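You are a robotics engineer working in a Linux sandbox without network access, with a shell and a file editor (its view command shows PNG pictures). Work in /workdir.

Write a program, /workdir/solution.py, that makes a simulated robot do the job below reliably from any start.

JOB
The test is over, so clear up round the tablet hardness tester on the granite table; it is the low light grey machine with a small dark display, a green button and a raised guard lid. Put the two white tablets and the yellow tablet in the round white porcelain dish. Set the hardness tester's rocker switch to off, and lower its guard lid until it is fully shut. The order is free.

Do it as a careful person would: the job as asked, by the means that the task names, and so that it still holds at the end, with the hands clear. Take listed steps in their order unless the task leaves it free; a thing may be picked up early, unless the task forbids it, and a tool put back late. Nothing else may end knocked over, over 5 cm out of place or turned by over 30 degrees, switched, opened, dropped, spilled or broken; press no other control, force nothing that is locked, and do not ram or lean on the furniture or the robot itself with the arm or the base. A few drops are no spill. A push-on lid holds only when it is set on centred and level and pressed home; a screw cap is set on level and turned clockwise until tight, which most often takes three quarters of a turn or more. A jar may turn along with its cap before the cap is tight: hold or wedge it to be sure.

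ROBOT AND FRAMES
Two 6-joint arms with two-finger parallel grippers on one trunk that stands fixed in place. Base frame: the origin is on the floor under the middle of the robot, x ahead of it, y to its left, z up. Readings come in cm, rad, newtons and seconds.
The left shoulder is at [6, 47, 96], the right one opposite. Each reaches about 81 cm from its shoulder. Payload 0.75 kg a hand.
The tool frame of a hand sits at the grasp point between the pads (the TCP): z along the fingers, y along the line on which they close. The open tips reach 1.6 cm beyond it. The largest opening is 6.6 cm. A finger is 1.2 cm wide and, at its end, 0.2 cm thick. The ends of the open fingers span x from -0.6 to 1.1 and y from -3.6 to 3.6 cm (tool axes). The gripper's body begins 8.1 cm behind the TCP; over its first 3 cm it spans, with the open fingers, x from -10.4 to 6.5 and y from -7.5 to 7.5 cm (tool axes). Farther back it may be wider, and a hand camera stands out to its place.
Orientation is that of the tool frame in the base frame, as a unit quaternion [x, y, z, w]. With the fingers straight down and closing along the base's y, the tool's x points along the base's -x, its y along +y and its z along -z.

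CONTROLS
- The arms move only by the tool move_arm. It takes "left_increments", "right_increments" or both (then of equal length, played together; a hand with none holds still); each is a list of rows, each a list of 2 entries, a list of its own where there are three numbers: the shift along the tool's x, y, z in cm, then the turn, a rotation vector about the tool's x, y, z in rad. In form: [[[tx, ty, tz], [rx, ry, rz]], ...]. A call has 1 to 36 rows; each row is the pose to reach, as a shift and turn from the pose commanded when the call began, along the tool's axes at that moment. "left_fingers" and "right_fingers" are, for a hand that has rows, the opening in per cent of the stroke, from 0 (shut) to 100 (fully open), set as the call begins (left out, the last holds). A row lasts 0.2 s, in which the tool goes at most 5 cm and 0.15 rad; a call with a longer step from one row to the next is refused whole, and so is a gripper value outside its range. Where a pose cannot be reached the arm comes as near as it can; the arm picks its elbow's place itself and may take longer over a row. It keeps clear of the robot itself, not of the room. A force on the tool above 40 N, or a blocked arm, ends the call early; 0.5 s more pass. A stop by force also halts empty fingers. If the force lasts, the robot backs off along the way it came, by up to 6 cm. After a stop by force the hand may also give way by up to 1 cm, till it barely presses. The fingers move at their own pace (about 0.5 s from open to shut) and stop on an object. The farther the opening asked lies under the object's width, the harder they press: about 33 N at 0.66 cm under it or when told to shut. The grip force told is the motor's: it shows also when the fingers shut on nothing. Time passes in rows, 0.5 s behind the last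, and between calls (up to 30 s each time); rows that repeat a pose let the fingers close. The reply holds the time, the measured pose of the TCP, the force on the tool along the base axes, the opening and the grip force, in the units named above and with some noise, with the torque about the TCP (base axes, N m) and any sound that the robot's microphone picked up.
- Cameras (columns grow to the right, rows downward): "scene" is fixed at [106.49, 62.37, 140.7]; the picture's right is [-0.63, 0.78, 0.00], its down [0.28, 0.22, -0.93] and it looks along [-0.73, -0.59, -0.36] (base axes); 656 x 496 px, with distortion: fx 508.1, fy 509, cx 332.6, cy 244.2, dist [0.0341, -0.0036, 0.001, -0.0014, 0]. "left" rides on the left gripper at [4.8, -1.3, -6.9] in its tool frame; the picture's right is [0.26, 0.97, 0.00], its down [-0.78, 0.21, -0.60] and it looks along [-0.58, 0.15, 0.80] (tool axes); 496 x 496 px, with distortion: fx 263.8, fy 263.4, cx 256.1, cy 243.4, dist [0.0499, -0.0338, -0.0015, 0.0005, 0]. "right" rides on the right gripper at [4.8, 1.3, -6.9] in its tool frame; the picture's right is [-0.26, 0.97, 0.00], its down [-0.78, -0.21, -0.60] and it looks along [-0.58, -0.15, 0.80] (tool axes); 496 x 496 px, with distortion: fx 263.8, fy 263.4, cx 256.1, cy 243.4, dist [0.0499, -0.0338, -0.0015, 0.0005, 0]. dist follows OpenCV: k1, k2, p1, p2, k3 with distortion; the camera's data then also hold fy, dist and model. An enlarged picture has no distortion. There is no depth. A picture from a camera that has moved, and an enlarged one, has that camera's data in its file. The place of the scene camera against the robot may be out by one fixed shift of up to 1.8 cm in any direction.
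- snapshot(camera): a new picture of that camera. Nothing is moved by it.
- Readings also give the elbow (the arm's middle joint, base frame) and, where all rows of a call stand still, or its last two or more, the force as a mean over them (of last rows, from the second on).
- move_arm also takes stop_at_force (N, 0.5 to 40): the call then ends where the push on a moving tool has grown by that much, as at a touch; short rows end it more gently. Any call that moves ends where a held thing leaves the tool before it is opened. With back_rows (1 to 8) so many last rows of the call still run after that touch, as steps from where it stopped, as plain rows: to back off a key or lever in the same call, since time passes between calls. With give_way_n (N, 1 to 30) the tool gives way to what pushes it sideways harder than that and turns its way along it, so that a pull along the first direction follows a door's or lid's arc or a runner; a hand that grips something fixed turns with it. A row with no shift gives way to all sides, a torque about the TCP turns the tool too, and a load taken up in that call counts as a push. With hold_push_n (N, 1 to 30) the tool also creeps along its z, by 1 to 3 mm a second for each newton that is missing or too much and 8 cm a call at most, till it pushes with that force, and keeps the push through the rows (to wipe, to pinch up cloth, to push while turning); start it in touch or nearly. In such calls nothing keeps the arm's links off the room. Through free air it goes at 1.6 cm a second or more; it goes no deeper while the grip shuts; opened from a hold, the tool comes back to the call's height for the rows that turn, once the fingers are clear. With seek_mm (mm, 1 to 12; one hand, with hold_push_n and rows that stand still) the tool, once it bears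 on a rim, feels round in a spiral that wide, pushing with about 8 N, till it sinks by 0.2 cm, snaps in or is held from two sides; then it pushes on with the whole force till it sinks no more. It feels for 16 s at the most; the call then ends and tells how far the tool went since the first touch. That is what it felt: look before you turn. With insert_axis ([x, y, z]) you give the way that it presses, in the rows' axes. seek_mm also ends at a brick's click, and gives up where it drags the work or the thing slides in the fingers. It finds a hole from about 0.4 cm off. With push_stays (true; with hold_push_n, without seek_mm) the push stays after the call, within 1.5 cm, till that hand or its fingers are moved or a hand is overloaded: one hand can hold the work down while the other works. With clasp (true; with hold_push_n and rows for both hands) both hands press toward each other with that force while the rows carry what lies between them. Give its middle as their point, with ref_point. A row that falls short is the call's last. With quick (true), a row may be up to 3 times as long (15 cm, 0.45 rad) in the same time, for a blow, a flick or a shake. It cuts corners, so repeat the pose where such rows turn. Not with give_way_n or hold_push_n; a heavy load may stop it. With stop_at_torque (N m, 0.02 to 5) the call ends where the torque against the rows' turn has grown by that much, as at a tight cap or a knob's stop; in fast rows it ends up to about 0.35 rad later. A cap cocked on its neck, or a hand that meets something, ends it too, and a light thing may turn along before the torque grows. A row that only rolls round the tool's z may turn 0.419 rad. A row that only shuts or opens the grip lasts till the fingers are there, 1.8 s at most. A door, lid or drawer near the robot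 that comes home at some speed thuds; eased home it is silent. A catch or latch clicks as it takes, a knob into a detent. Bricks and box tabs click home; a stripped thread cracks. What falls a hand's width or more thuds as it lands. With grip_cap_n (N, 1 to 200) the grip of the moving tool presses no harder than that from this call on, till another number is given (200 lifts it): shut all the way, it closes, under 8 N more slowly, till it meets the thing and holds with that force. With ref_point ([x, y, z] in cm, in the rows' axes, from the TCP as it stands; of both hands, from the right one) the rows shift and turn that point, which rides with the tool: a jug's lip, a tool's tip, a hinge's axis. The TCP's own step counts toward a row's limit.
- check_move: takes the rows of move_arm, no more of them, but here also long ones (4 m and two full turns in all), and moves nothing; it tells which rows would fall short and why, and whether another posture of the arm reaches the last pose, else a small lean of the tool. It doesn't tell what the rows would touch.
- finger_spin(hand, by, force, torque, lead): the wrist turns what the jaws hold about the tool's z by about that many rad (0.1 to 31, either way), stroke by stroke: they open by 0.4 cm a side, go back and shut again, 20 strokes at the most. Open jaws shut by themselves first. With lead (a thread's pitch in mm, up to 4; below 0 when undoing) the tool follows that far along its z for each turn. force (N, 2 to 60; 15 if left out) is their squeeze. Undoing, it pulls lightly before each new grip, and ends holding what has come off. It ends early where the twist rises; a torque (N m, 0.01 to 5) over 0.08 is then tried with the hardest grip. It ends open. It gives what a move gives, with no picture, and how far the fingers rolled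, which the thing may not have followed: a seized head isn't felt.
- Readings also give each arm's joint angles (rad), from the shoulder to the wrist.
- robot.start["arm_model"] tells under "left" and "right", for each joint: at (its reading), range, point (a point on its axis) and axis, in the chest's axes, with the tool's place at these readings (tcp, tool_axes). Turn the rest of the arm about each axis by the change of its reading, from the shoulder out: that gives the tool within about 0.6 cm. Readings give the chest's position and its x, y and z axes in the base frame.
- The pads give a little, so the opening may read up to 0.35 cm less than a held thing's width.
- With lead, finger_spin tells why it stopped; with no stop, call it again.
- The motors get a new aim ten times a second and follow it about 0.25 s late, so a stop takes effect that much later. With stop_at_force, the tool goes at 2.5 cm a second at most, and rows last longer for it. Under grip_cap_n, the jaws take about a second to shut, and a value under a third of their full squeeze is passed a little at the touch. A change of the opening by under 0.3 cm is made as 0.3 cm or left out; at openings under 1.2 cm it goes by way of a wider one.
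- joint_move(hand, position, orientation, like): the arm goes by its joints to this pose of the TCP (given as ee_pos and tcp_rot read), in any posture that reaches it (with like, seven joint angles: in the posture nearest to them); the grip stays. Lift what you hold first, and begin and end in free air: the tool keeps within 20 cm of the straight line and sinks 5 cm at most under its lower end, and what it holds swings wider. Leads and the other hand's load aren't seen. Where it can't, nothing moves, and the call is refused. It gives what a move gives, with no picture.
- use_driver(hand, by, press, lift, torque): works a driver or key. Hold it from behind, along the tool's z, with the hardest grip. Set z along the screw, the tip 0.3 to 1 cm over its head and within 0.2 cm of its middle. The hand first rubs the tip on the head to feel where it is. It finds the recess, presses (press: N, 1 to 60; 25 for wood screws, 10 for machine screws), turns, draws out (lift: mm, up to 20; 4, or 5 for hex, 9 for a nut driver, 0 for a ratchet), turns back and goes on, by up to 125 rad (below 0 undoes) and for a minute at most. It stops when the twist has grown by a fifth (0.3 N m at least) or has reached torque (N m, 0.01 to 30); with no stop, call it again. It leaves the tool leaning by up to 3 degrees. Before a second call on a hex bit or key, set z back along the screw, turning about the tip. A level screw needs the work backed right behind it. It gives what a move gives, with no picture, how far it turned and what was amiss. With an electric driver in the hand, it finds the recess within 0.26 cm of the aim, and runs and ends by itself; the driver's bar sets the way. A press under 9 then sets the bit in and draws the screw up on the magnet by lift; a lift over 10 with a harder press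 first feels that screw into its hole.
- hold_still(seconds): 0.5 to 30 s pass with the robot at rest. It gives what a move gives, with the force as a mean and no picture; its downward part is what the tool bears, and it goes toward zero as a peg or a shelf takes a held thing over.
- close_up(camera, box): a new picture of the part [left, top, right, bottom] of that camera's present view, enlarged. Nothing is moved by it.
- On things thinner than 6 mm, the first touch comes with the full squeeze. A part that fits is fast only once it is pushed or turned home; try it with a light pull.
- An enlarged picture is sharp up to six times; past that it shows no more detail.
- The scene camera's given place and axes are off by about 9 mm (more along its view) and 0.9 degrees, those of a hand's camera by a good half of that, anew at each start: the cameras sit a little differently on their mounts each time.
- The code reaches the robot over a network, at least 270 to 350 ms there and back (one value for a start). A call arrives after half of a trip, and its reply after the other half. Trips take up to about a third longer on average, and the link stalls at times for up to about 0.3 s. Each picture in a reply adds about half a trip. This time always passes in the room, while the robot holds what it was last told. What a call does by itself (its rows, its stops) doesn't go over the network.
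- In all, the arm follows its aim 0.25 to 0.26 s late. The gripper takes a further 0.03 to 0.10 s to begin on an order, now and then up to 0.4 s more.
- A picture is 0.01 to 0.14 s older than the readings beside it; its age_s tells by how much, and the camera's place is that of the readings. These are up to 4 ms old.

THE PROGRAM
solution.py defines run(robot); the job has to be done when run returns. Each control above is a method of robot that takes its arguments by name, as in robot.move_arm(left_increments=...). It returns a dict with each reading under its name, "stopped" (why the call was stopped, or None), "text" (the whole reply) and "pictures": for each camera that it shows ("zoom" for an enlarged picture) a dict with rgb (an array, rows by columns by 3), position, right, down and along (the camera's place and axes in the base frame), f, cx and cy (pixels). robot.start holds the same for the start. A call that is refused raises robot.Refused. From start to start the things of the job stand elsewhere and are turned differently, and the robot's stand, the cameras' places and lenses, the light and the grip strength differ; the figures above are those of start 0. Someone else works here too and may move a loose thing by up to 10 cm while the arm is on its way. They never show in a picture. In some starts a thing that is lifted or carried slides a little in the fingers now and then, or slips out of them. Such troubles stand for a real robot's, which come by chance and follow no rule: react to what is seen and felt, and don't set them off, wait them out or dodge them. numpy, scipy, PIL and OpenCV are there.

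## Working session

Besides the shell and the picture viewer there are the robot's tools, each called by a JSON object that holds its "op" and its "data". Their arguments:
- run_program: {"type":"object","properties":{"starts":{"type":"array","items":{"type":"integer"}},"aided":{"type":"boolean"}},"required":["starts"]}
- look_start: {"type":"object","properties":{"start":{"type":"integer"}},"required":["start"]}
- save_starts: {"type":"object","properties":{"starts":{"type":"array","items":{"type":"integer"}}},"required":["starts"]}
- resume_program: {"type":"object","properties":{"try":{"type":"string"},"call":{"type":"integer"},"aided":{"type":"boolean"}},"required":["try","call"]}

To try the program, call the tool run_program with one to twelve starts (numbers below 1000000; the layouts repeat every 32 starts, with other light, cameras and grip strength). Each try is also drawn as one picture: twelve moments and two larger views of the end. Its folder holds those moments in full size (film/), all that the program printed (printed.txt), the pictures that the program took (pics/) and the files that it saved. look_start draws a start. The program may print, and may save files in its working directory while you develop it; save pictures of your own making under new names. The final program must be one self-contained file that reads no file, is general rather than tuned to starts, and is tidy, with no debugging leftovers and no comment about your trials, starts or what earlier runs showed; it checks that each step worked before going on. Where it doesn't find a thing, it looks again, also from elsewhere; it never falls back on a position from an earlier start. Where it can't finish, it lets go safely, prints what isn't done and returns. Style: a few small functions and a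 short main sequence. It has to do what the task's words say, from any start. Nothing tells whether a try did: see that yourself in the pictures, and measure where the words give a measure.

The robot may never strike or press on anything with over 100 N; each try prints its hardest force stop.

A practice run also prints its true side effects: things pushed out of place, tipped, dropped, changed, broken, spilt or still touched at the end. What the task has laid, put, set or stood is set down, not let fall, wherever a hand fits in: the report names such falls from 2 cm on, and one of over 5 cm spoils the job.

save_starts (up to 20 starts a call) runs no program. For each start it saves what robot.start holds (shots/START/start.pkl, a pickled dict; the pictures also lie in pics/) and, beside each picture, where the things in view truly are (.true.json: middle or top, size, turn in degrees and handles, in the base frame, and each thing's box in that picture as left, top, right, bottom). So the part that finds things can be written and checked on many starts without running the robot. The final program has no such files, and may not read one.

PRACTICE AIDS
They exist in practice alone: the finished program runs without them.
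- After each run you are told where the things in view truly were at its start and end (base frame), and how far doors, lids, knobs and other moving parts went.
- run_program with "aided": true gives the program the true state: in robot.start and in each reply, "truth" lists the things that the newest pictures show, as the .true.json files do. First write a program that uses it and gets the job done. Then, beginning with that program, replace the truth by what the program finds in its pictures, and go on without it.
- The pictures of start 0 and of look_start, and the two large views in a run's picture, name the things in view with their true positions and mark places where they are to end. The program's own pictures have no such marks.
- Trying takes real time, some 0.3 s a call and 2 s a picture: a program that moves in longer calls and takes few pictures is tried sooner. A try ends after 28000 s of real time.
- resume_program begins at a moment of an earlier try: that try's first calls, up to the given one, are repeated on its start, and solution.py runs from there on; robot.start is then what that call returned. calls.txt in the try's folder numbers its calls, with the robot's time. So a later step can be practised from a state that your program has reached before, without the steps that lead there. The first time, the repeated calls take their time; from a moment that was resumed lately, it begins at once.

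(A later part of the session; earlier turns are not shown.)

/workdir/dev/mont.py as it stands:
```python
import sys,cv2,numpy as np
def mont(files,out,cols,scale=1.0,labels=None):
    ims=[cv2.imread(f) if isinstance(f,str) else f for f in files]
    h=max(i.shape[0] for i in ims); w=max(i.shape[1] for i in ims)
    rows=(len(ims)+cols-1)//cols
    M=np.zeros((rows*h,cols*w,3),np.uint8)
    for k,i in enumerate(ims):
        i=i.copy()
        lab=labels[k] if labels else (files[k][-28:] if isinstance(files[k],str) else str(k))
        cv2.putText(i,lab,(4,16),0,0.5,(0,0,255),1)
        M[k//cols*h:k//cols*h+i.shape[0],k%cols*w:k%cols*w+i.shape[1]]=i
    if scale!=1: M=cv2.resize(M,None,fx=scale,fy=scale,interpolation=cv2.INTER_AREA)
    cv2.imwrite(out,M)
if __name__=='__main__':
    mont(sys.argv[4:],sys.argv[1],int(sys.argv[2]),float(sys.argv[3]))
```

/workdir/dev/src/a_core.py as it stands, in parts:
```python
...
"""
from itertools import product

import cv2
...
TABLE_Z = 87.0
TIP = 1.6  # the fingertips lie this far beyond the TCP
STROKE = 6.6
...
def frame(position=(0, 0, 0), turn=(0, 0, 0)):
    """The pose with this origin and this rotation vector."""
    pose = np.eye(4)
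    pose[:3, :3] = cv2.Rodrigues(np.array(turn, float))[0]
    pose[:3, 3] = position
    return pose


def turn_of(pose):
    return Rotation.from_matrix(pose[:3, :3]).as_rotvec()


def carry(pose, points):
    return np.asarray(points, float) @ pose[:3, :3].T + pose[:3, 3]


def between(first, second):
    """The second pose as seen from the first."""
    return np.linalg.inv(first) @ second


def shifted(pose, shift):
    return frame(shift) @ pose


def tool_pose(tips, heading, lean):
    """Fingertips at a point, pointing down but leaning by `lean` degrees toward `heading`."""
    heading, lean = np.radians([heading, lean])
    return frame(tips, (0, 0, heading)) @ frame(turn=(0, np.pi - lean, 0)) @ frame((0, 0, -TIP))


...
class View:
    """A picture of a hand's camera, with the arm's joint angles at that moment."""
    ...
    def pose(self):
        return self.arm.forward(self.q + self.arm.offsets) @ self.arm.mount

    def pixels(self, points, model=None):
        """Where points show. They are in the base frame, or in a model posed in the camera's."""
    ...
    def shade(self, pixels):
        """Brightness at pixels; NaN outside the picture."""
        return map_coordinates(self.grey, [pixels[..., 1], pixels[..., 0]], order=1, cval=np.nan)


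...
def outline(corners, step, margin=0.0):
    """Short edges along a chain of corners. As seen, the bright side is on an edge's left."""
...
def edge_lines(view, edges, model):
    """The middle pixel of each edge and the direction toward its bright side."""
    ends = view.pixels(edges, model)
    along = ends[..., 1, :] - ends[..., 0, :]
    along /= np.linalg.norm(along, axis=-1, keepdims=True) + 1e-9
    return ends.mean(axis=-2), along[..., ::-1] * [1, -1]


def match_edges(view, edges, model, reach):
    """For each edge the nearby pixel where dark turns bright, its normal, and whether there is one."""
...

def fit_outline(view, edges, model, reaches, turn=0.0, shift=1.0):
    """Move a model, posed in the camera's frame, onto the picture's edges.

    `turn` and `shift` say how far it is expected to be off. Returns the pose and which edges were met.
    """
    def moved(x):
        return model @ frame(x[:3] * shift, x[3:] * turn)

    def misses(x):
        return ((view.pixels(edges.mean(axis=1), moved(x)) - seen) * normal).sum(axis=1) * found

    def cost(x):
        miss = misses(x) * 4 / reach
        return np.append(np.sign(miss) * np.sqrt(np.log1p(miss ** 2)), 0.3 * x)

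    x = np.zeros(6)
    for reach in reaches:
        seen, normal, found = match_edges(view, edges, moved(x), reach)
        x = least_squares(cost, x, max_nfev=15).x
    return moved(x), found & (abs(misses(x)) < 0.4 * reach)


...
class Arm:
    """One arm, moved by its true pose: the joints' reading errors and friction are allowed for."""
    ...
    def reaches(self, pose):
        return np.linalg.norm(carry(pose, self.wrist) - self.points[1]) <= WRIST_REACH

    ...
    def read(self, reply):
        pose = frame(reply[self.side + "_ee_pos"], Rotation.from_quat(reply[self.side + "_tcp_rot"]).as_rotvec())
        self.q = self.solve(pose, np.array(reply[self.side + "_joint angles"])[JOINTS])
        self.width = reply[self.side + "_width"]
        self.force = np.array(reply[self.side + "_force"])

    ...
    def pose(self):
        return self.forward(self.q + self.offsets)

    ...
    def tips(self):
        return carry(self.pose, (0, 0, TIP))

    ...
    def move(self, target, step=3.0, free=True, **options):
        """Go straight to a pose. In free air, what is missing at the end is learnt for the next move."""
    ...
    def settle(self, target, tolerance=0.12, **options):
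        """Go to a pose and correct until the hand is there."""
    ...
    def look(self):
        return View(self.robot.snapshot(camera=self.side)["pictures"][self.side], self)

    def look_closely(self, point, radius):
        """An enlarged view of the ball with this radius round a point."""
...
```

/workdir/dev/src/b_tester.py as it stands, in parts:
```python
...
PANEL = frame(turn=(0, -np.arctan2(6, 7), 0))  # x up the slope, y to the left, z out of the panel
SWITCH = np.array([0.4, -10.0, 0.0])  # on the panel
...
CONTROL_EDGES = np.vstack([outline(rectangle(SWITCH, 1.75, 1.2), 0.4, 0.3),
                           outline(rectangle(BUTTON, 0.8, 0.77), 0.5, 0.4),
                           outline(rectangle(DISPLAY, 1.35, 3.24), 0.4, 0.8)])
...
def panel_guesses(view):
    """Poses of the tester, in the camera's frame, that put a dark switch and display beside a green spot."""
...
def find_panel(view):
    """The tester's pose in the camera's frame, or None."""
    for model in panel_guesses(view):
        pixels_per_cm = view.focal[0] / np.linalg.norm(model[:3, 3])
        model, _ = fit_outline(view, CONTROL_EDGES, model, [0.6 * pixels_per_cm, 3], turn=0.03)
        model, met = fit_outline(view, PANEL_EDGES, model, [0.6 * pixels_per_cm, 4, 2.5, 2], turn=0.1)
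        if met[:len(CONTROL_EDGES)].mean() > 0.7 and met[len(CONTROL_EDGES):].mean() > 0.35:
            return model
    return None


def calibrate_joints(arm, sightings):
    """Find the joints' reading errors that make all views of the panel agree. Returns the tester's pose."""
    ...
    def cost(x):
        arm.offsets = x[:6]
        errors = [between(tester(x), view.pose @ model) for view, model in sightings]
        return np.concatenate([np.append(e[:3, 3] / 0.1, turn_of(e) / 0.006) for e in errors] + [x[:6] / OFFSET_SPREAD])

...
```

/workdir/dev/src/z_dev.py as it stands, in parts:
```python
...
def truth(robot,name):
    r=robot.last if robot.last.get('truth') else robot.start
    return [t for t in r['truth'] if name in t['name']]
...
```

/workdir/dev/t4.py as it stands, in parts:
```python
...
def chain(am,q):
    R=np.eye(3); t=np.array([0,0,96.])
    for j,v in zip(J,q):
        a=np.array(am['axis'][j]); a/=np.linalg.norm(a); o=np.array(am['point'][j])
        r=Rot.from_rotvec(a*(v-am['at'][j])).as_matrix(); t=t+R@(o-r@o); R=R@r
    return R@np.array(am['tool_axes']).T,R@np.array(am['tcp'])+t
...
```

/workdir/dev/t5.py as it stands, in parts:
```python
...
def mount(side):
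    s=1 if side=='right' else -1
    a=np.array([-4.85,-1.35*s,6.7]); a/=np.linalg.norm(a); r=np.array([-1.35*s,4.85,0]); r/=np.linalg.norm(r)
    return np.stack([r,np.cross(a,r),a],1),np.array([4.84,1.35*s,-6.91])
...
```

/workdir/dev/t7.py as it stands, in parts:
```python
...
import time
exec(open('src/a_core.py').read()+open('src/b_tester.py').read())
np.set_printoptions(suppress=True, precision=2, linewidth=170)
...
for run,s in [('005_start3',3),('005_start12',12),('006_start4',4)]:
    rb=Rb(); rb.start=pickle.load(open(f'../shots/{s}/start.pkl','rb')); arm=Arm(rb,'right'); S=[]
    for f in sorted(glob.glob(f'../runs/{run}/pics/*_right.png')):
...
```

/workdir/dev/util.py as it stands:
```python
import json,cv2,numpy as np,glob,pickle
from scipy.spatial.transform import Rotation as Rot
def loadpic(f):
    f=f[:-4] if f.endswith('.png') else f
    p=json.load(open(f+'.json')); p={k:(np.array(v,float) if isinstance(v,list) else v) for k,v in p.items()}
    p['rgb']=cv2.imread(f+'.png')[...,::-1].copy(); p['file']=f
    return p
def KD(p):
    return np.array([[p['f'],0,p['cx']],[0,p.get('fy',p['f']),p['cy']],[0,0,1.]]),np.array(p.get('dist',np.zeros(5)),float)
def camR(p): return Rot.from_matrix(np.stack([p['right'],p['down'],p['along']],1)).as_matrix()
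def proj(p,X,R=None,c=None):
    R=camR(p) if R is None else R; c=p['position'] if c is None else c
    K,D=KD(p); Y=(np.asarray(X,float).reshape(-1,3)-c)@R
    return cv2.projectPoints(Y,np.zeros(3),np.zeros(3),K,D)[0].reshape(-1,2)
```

View /workdir/dev/m0.png

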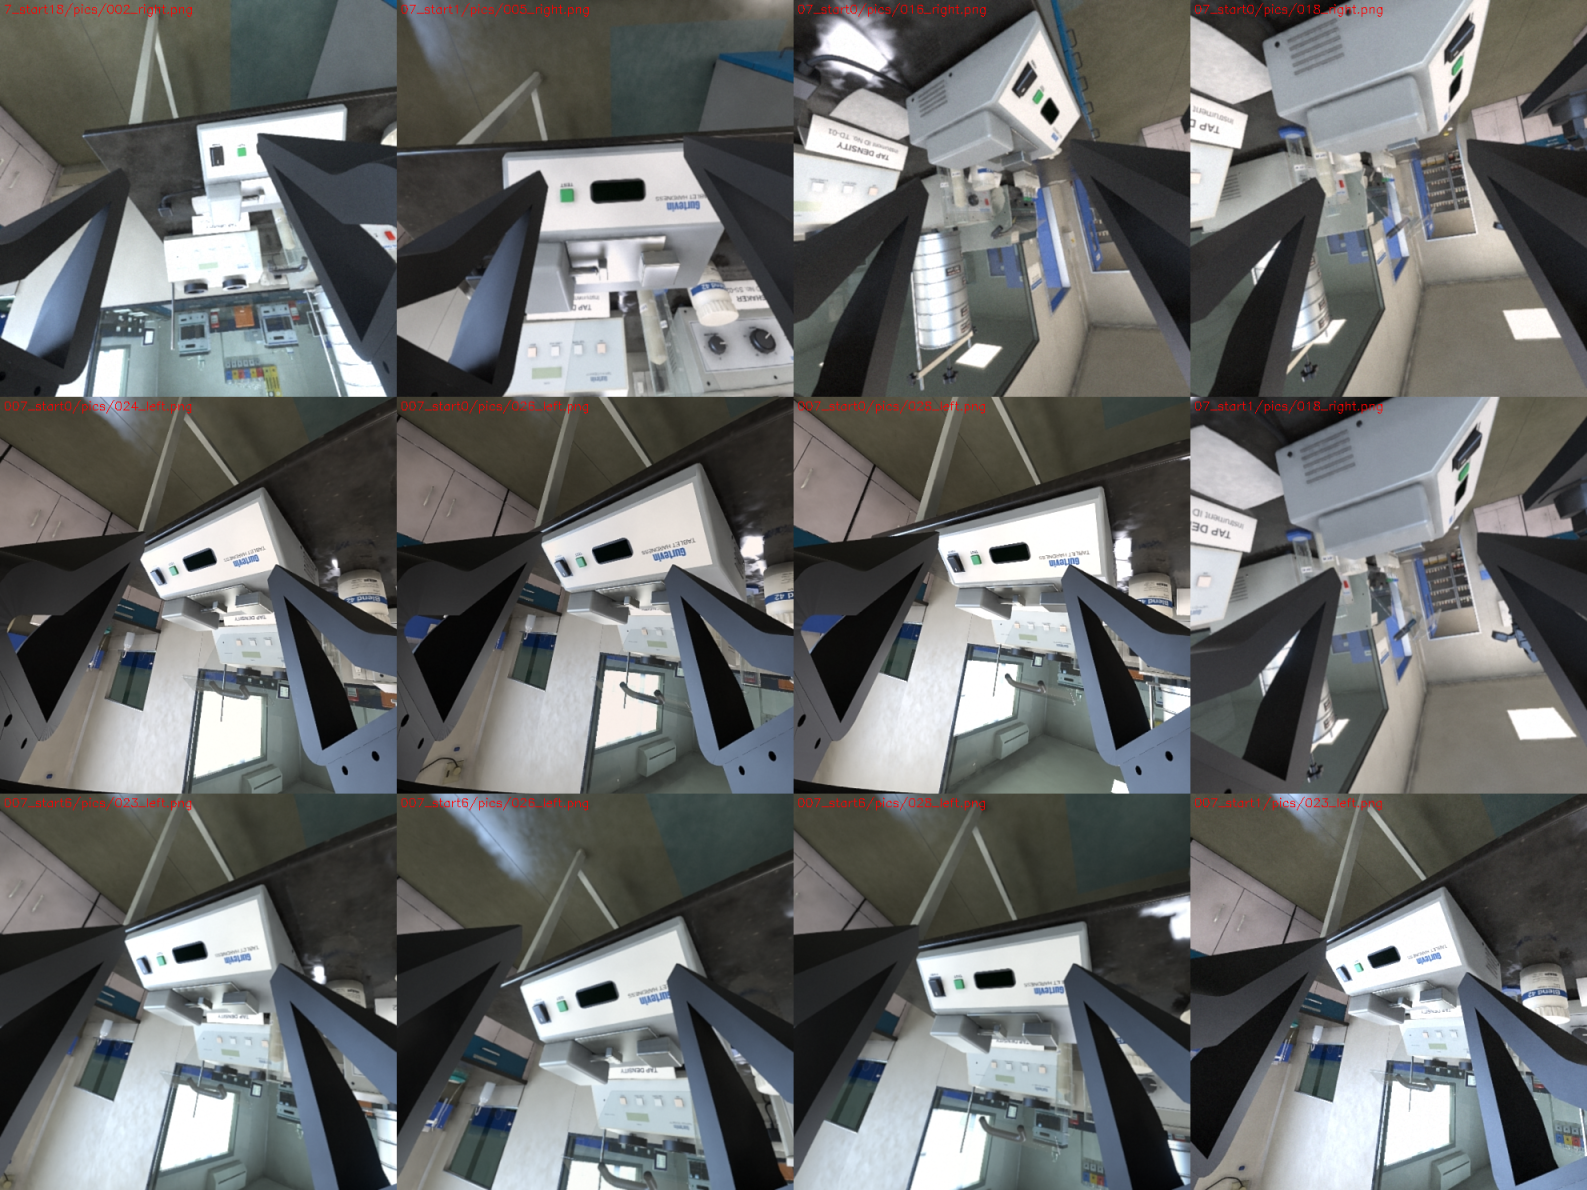

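View /workdir/dev/m1.png

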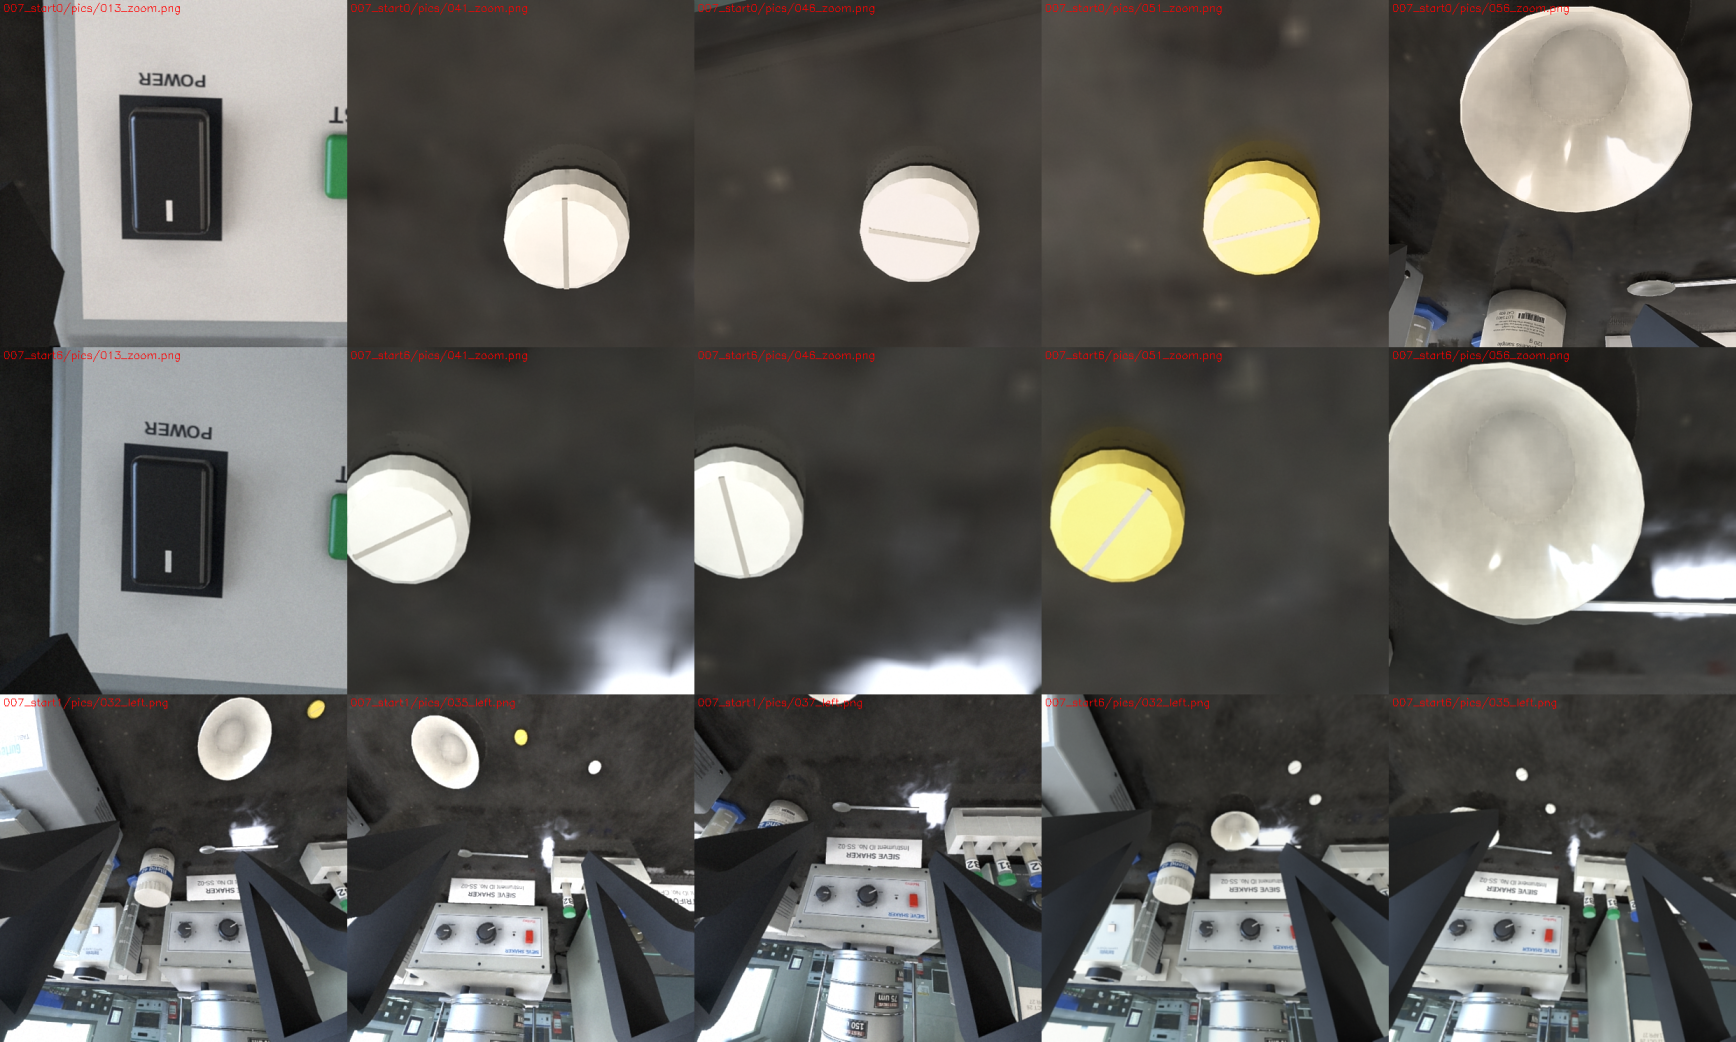

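```bash
cd /workdir/dev && cat > t8.py <<'E'
from util import *
from mont import mont
import time,copy
exec(open('src/a_core.py').read()+open('src/b_tester.py').read())
np.set_printoptions(suppress=True, precision=3, linewidth=170)
class Rb: pass
def finger_edges(m,side):
    xa,xb,th,za,zb=m[:5]; w=3.305; out=[]
    for s,(a2,b2,a3,b3) in [(-1,m[5:9]),(1,m[9:13])]:
        L=2.2
        ch=np.array([[xa+a3*L,w+th+b3*L,za-L],[xa,w+th,za],[xa,w,za],[xb,w,zb],[xb-a2*L,w+b2*L,zb-L]])*[1,s,1]
        if s==1: ch=ch[::-1]
        if side=='left': ch=(ch*[1,-1,1])[::-1]
        for i in range(4):
            if np.linalg.norm(ch[i+1]-ch[i])>0.5:
                n=16 if i in(0,3) else 8; t=np.linspace(0.12,0.88,n)[:,None]; d=ch[i+1]-ch[i]
                out.append(np.stack([ch[i]+(t-.01)*d,ch[i]+(t+.01)*d],1))
    return np.vstack(out)
m=np.array([.5,-.5,.13,1.6,1.6, .32,0.0,.21,.38, .32,0.0,.21,.38])
D=[]
for run in sorted(glob.glob('../runs/00[4-7]_start*')):
    s=int(run.split('start')[1])
    for side in ['left','right']:
        fs=sorted(glob.glob(f'{run}/pics/*_{side}.png'))
        if '006' in run: fs=fs[:4]
        if len(fs)<4: continue
        rb=Rb(); rb.start=pickle.load(open(f'../shots/{s}/start.pkl','rb')); arm=Arm(rb,side)
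        V=[View(loadpic(f),arm) for f in fs[:6]]; v=copy.copy(V[0]); v.grey=np.max([u.grey for u in V],0)
        E=finger_edges(m,side); M0=np.linalg.inv(arm.mount); best=[]
        g=np.array(list(product(np.arange(-1.2,1.21,.1),repeat=3)))
        mid,nr=edge_lines(v,E,M0); px=v.pixels(E.mean(1)[None]+g[:,None],M0)
        sc=np.sqrt(np.maximum(np.nan_to_num(v.shade(px+2*nr)-v.shade(px-2*nr)),0)).mean(1); x=g[sc.argmax()]
        M,met=fit_outline(v,E,M0@frame(x),[5,3,2],turn=0.005,shift=0.3)
        print(s,side,x,between(M0,M)[:3,3],met.mean()); D.append([v,side,M0,M,None])
for it in range(3):
    for d in D: d[4]=match_edges(d[0],finger_edges(m,d[1]),d[3],3)
    def f(z):
        m=z[:13]; out=[]
        for i,(v,side,M0,M,(seen,nr,ok)) in enumerate(D):
            x=z[13+6*i:19+6*i]; r=((v.pixels(finger_edges(m,side).mean(1),M0@frame(x[:3],x[3:]))-seen)*nr).sum(1)*ok/0.3
            out+=[np.sign(r)*np.sqrt(np.log1p(r*r)),x[:3]/.4,x[3:]/.008]
        return np.concatenate(out+[[(m[2]-.13)/.005,(m[3]-1.6)/.001,(m[4]-1.6)/.005,(m[0]-m[1]-1)/.01,m[6]/.02,m[10]/.02,(m[7]-m[11])/.03]])
    z=least_squares(f,np.concatenate([m]+[np.r_[between(d[2],d[3])[:3,3],turn_of(between(d[2],d[3]))] for d in D]),max_nfev=20).x; m=z[:13]
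    for i,d in enumerate(D): x=z[13+6*i:19+6*i]; d[3]=d[2]@frame(x[:3],x[3:])
    print(m)
print(z[13:].reshape(-1,6).mean(0),z[13:].reshape(-1,6).std(0))
ims=[]
for v,side,M0,M,(seen,nr,ok) in D:
    im=cv2.cvtColor(cv2.resize(v.grey[130:300,100:400].astype(np.uint8),None,fx=2,fy=2),cv2.COLOR_GRAY2BGR)
    px=v.pixels(finger_edges(m,side).mean(1),M); r=((px-seen)*nr).sum(1)
    for p,o,e in zip(px,ok,r): cv2.circle(im,tuple(((p-[100,130]+.25)*2).round().astype(int)),1,(0,255,0) if o and abs(e)<.4 else (0,0,255))
    ims.append(im)
mont(ims,'m0.png',3,0.9)
E
time python3 t8.py
```

```text
12 left [ 0.6 -0.4 -0.5] [ 0.512 -0.404 -0.241] 0.5375
12 right [ 0.8 -0.6 -0.4] [ 0.825 -0.631 -0.454] 0.525
3 left [0.6 0.3 0.2] [0.53  0.235 0.345] 0.4625
3 right [ 0.8 -0.1 -0.8] [ 0.756 -0.177 -0.718] 0.6375
4 right [ 0.7  0.1 -0.9] [ 0.673  0.132 -0.838] 0.6625
0 left [-0.1  0.2  1. ] [-0.095  0.273  1.024] 0.725
0 right [ 0.6 -0.1 -0.6] [ 0.566 -0.18  -0.487] 0.6625
1 left [0.  0.  0.1] [-0.038  0.003  0.152] 0.6875
1 right [0.2 0.5 0.2] [0.159 0.5   0.271] 0.65
6 left [ 0.8 -0.2 -0.5] [ 0.732 -0.183 -0.404] 0.6
6 right [ 0.  -0.2 -0.4] [-0.02  -0.244 -0.373] 0.675
[ 0.88  -0.12   0.131  1.6    1.601  0.231  0.017  0.226  0.354  0.219  0.047  0.204  0.417]
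[ 0.875 -0.13   0.132  1.6    1.6    0.236  0.018  0.246  0.28   0.215  0.042  0.219  0.382]
[ 0.874 -0.13   0.132  1.6    1.6    0.236  0.018  0.244  0.288  0.213  0.041  0.22   0.381]
[-0.001 -0.048 -0.069  0.002  0.     0.001] [0.319 0.303 0.546 0.006 0.006 0.005]
real	0m9.384s
user	0m12.992s
sys	0m0.281s
```

View /workdir/dev/m0.png

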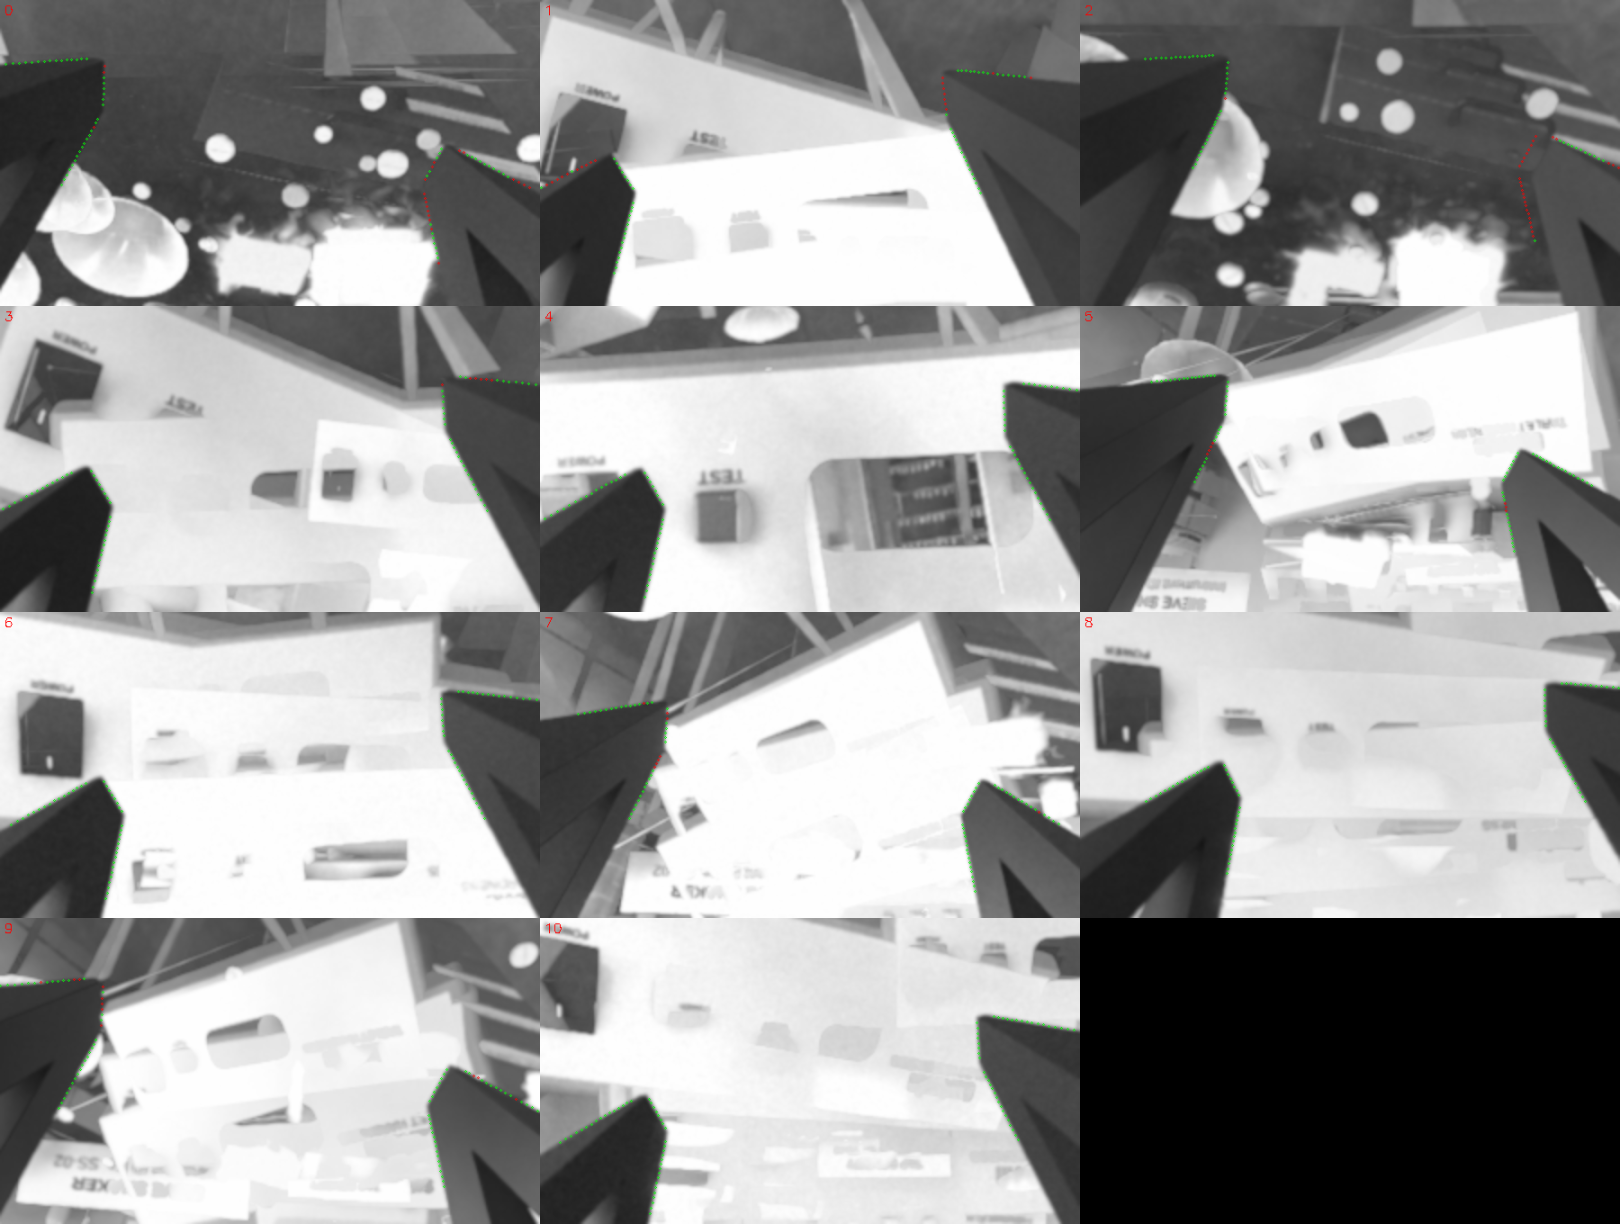

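```bash
cd /workdir/dev && python3 - <<'E'
s=open('src/a_core.py').read()
s=s.replace("TIP = 1.6  # the fingertips lie this far beyond the TCP","TIP = np.array([0.3, 0.0, 1.6])  # the middle of the fingers' ends, in the tool frame")
s=s.replace("frame((0, 0, -TIP))","frame(-TIP)").replace("carry(self.pose, (0, 0, TIP))","carry(self.pose, TIP)")
s=s.replace("from itertools import product\n","import copy\nfrom itertools import product\n")
s+='''def finger_edges(side):
    """The outline of the open fingers' ends as their own camera sees it, in the tool frame."""
    half = STROKE / 2
    far = np.array([[1.34, 0.77, -0.6], [0.8, 0.13, 1.6], [0.8, 0, 1.6], [-0.2, 0, 1.6], [-0.72, 0.04, -0.6]])
    near = np.array([[-0.67, 0.09, -0.6], [-0.2, 0, 1.6], [0.8, 0, 1.6], [0.8, 0.13, 1.6], [1.28, 0.97, -0.6]])
    chains = [(far + (0, half, 0)) * (1, -1, 1), near + (0, half, 0)]
    if side == "left":
        chains = [chain[::-1] * (1, -1, 1) for chain in chains]
    return np.vstack([outline(chain, 0.12, 0.1) for chain in chains])


def calibrate_camera(arm, views):
    """Place the camera on the hand by the fingers' outline, which shows best in the brightest of many views."""
    view = copy.copy(views[0])
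    view.grey = np.max([each.grey for each in views], axis=0)
    edges, tool = finger_edges(arm.side), np.linalg.inv(arm.mount_read)
    shifts = np.array(list(product(np.arange(-1.5, 1.55, 0.1), repeat=3)))
    pixels = view.pixels(edges[::2].mean(axis=1) + shifts[:, None], tool)
    step = 2 * edge_lines(view, edges[::2], tool)[1]
    contrast = np.sqrt(np.clip(np.nan_to_num(view.shade(pixels + step) - view.shade(pixels - step)), 0, 60))
    tool, met = fit_outline(view, edges, tool @ frame(shifts[contrast.mean(axis=1).argmax()]), [5, 3, 2], 0.005, 0.3)
    arm.mount = np.linalg.inv(tool)
    return min(half.mean() for half in np.array_split(met, 2)) > 0.6


'''
open('src/a_core.py','w').write(s)
E
cat >> util.py <<'E'
class Rb: pass
def robot_of(s):
    rb=Rb(); import os
    rb.start=pickle.load(open(f'/workdir/shots/{s}/start.pkl','rb')); return rb
np.set_printoptions(suppress=True, precision=2, linewidth=170)
E
cat > t9.py <<'E'
from util import *
from mont import mont
exec(open('src/a_core.py').read()+open('src/b_tester.py').read())
def lid(ang):
    P=frame((16.23,0,7.46),(0,np.radians(ang),0)); L,y0,y1,h=12.4,-6.3,8.5,-4.5
    ch=[[(0,y0,0),(-L,y0,0),(-L,y1,0),(0,y1,0),(0,y0,0),(0,y0,h),(-L,y0,h),(-L,y1,h),(-L,y1,0)],[(-L,y0,0),(-L,y0,h)],[(-11.15,-3,0),(-11.15,-3,2.9),(-11.15,3,2.9),(-11.15,3,0)]]
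    return [carry(P,c) for c in ch]
ims=[]
for run,s,side,show in [('005_start3',3,'right',[5,6,9]),('007_start0',0,'right',[3,6,7]),('007_start1',1,'left',[1,2,3])]:
    arm=Arm(robot_of(s),side); V=[View(loadpic(f),arm) for f in sorted(glob.glob(f'../runs/{run}/pics/*_{side}.png'))]
    print(calibrate_camera(arm,V[:6]),arm.mount[:3,3]); S=[(v,find_panel(v)) for v in V[2:]]; S=[x for x in S if x[1] is not None]
    T=calibrate_joints(arm,S); print(T[:3,3],np.degrees(turn_of(T)),np.degrees(arm.offsets))
    for v,m in S: e=between(T,v.pose@m); print('   ',e[:3,3],np.degrees(turn_of(e)))
    for i in show:
        v=V[i]; c=v.pixels(carry(T,(11,1,13))); o=np.clip(c-110,0,276).astype(int); im=cv2.resize(v.rgb[o[1]:o[1]+220,o[0]:o[0]+220,::-1].astype(np.uint8),None,fx=3,fy=3,interpolation=cv2.INTER_CUBIC)
        for ch in lid(59.7):
            for p in v.pixels(carry(T,outline(ch,0.7).mean(1))): cv2.circle(im,tuple(((p-o+.33)*3).round().astype(int)),1,(0,0,255))
        ims.append(im)
mont(ims,'m0.png',3,0.8)
E
time python3 t9.py
```

```text
True [ 4.43  1.47 -6.2 ]
[49.33 -6.36 92.54] [ 0.    0.   -1.85] [ 0.    0.03  0.04 -3.9  -2.52 -1.51]
    [-0.12 -0.11  0.2 ] [0.13 1.18 0.29]
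    [ 0.04  0.03 -0.01] [-0.04  0.13 -0.05]
    [ 0.05 -0.08 -0.04] [ 0.04 -0.07 -0.  ]
    [ 0.03  0.11 -0.02] [ 0.08 -0.01 -0.06]
    [ 0.    0.05 -0.07] [ 0.09 -0.24  0.09]
    [ 0.01 -0.    0.  ] [-0.21 -0.53 -0.15]
    [ 0.02 -0.05 -0.02] [-0.03 -0.2  -0.03]
    [-0.03  0.02  0.  ] [-0.17 -0.05 -0.09]
    [-0.02  0.03 -0.  ] [ 0.   -0.24  0.02]
True [ 4.66  1.4  -6.5 ]
[ 53.27 -20.43  92.54] [ 0.    0.   -0.42] [ 0.   -0.16  0.41 -1.64 -2.49 -0.32]
    [-0.01  0.04 -0.03] [ 0.36 -0.92  0.01]
    [ 0.05  0.01 -0.05] [ 0.2  -0.05  0.16]
    [ 0.08  0.   -0.07] [ 0.14 -0.66 -0.33]
    [ 0.02  0.01 -0.08] [-0.07 -0.69 -0.24]
    [-0.18 -0.06  0.13] [0.08 0.05 0.42]
True [ 5.19 -1.4  -7.1 ]
[48.42 -3.95 92.54] [0.   0.   2.51] [ 0.   -0.36 -0.33 -0.27 -0.28 -0.41]
    [-0.01 -0.11 -0.02] [ 0.05 -2.55 -0.08]
    [ 0.01  0.11 -0.01] [-0.14  0.54  0.08]
real	0m3.668s
user	0m3.528s
sys	0m0.340s
```

View /workdir/dev/m0.png

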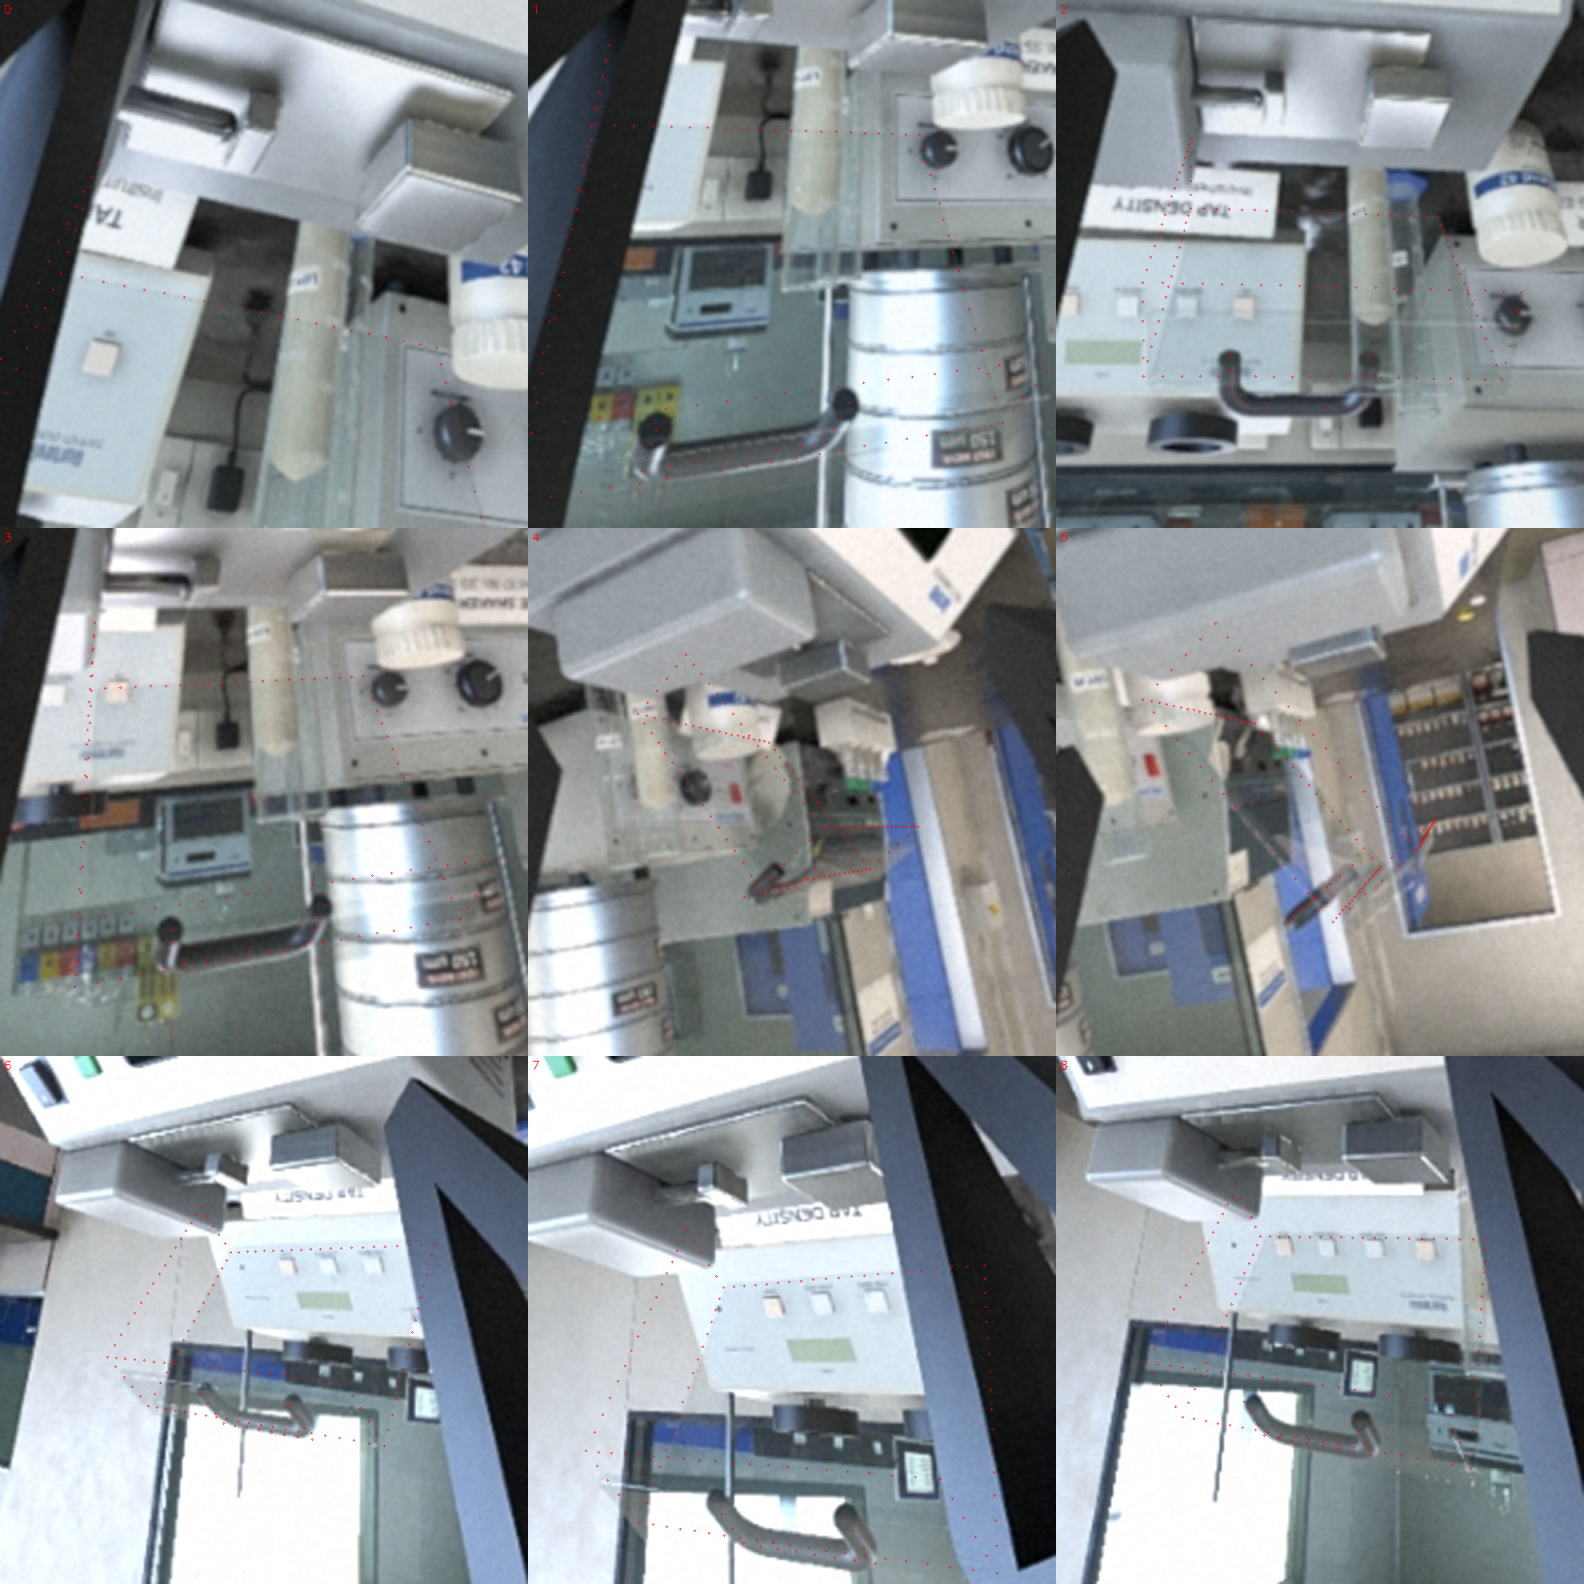

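```bash
cd /workdir/dev && python3 - <<'E'
s=open('src/a_core.py').read()
s=s.replace('''    `turn` and `shift` say how far it is expected to be off. Returns the pose and which edges were met.
''','''    `turn` and `shift` say how far it is expected to be off, `bloom` how many pixels the bright side
    may spill over. Returns the pose and which edges were met.
''').replace("turn=0.0, shift=1.0):","turn=0.0, shift=1.0, bloom=0.0):").replace("x[3:] * turn)","x[3:6] * turn)")
s=s.replace("return ((view.pixels(edges.mean(axis=1), moved(x)) - seen) * normal).sum(axis=1) * found","return (((view.pixels(edges.mean(axis=1), moved(x)) - seen) * normal).sum(axis=1) + x[6] * bloom) * found").replace("    x = np.zeros(6)\n    for reach","    x = np.zeros(7)\n    for reach")
open('src/a_core.py','w').write(s)
s=open('src/b_tester.py').read()
s=s.replace("[0.6 * pixels_per_cm, 4, 2.5, 2], turn=0.1)","[0.6 * pixels_per_cm, 4, 2.5, 2], turn=0.1, bloom=0.3)")
s=s.replace("turn_of(e) / 0.006","turn_of(e) / (0.006, 0.015, 0.006)")
s=s.replace("if met[:len(CONTROL_EDGES)].mean() > 0.7 and met[len(CONTROL_EDGES):].mean() > 0.35:","if met[:len(CONTROL_EDGES)].mean() > 0.6 and met[len(CONTROL_EDGES):].mean() > 0.5:")
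open('src/b_tester.py','w').write(s)
E
cat > t10.py <<'E'
from util import *
exec(open('src/a_core.py').read()+open('src/b_tester.py').read())
for s in [0,1,6]:
  for side in ['left','right']:
    arm=Arm(robot_of(s),side); V=[View(loadpic(f),arm) for f in sorted(glob.glob(f'../runs/007_start{s}/pics/*_{side}.png'))][:6 if side=='right' else 4]
    ok=calibrate_camera(arm,V); S=[(v,find_panel(v)) for v in V[1:]]; print(s,side,ok,[(len(panel_guesses(v)),m is not None) for v,m in S]); S=[x for x in S if x[1] is not None]
    T=calibrate_joints(arm,S); print(T[:3,3],np.degrees(turn_of(T)),np.degrees(arm.offsets))
    for v,m in S: e=between(T,v.pose@m); print('   ',e[:3,3],np.degrees(turn_of(e)))
E
python3 t10.py
cat > e5.py <<'E'
def easy(arm,tips,heading,lean):
    while not arm.reaches(tool_pose(tips,heading,lean)) and lean<80: lean+=2
    return tool_pose(tips,heading,lean)
def now(robot,n):
    t=truth(robot,n); return t[0]['now'] if t else None
@devrun
def run(robot):
    L,R=Arm(robot,'left'),Arm(robot,'right')
    homeR=R.pose
    R.move(tool_pose((36,-22,114),15,30)); v=R.look(); m=find_panel(v); T=(v.pose@m)[:3,3]; V=[v]; S=[]
    for off,h,l in [((-11,-4,11),15,0),((-9,-3,9),30,25),((-12,-3,7),10,10),((-12,-5,13),20,15)]:
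        R.move(easy(R,T+off,h,l)); v=R.look(); m=find_panel(v); V.append(v)
        if m is not None: S.append((v,m))
    print(calibrate_camera(R,V),len(S)); T=calibrate_joints(R,S)
    def lidpose(a,r=8.5,h=0.2):
        p=carry(T@frame((16.23,0,7.46),(0,np.radians(a),0)),(-r,-4,h)); k=np.clip(a/60,0,1)
        return easy(R,p,50+10*k,35+25*k)
    P=lidpose(85)
    R.move(easy(R,carry(T,(-3,-18,21)),45,50),opening=0)
    R.move(P@frame((0,0,-6))); R.settle(P,0.3); R.look()
    for a in [75,68,60,52,44,36,28,20,14,8,4,1,-2,-5]:
        P=lidpose(a); R.move(P,step=1,free=False); v=R.look()
        print(a,'lid',now(robot,'lid'),carry(np.linalg.inv(T),R.tips),R.tips-carry(P,TIP),R.force)
    R.move(shifted(R.pose,(0,0,7)),free=False); R.look(); print('lid',now(robot,'lid'))
    R.move(easy(R,carry(T,(-6,-10,14)),15,25)); R.look_closely(carry(T,(5,0,10)),6)
    PT=T@PANEL; n=PT[:3,2]; c=carry(PT,SWITCH+(-0.95,0,0.7))
    def sp(d): return tool_pose(c+d*n,0,22)@frame((0.5,0,0))
    R.settle(sp(3)); R.look_closely(c,2.5); R.settle(sp(0.8),0.08)
    for d in [.5,.3,.1,-.1,-.3,-.5,-.8]:
        R.move(sp(d),step=.3,free=False); R.look_closely(c,2.5)
        print(d,'sw',now(robot,'switch'),carry(np.linalg.inv(PT),carry(R.pose,TIP-(.5,0,0)))-SWITCH,R.force)
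    R.move(sp(4),free=False)
    R.move(easy(R,T[:3,3]+(-12,-5,13),20,15),opening=6.6); R.look();R.look_closely(carry(PT,SWITCH),2.5)
E
cat src/a_core.py src/b_tester.py src/z_dev.py e5.py > ../solution.py; python3 -m py_compile ../solution.py
```

```text
0 left True [(3, True), (3, True), (3, True)]
[ 52.88 -20.27  92.54] [ 0.    0.   -0.96] [-0.   -0.25 -0.08  1.03 -1.44 -3.43]
    [ 0.08 -0.03 -0.12] [-0.3  -0.16 -0.17]
    [-0.03 -0.01  0.02] [-0.19  0.07 -0.37]
    [-0.04  0.04  0.07] [0.25 0.13 0.7 ]
0 right True [(3, True), (3, True), (3, True), (3, True), (3, True)]
[ 53.38 -20.43  92.54] [ 0.    0.   -0.38] [ 0.   -0.09  0.23 -1.79 -2.38 -0.47]
    [-0.09 -0.02  0.04] [0.02 0.98 0.05]
    [-0.01  0.02 -0.01] [ 0.11 -0.86 -0.  ]
    [0.02 0.01 0.01] [ 0.   -0.24  0.27]
    [ 0.09  0.   -0.04] [-0.07 -0.82 -0.27]
    [-0.01 -0.01 -0.02] [-0.16 -0.4  -0.05]
1 left True [(3, True), (3, True), (3, True)]
[48.38 -4.83 92.54] [ 0.    0.   -1.19] [-0.   -0.04 -0.22 -0.76 -1.25 -3.25]
    [ 0.01 -0.07 -0.11] [ 0.05 -0.17  0.18]
    [-0.04  0.02  0.01] [-0.11 -0.38  0.04]
    [0.03 0.05 0.07] [-0.24  0.13 -0.22]
1 right True [(3, True), (3, True), (3, True), (3, True), (3, True)]
[47.3  -4.67 92.54] [0.   0.   0.25] [-0.   -0.17  0.01  1.56 -0.44 -0.26]
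    [-0.06 -0.01  0.06] [ 1.69 -0.19  1.2 ]
    [-0.03 -0.    0.05] [-0.37 -1.07 -0.15]
    [ 0.05  0.01 -0.  ] [-0.14 -0.06 -0.23]
    [ 0.03  0.01 -0.05] [-0.13 -0.73 -0.03]
    [ 0.01 -0.01 -0.06] [-0.25  0.37 -0.2 ]
6 left True [(3, True), (3, True), (3, True)]
[47.09 -5.97 92.54] [ 0.    0.   -3.34] [ 0.   -0.1  -0.32  2.32 -1.04  0.32]
    [-0.04 -0.05 -0.11] [ 0.01 -0.57  0.1 ]
    [-0.05  0.02  0.02] [-0.33 -0.32 -0.03]
    [0.1  0.02 0.04] [-0.1  -0.31 -0.07]
6 right True [(3, True), (3, True), (3, True), (3, True), (3, True)]
[47.31 -5.73 92.54] [ 0.    0.   -0.84] [-0.    0.04  0.06 -2.16  1.9  -0.98]
    [ 0.   -0.03  0.  ] [ 0.08  0.15 -0.11]
    [-0.03  0.03  0.  ] [ 0.04 -0.83 -0.07]
    [ 0.02 -0.   -0.01] [-0.07  0.16  0.13]
    [0.02 0.03 0.  ] [ 0.17 -0.08  0.08]
    [-0.01 -0.03 -0.01] [-0.02  0.49 -0.02]
```

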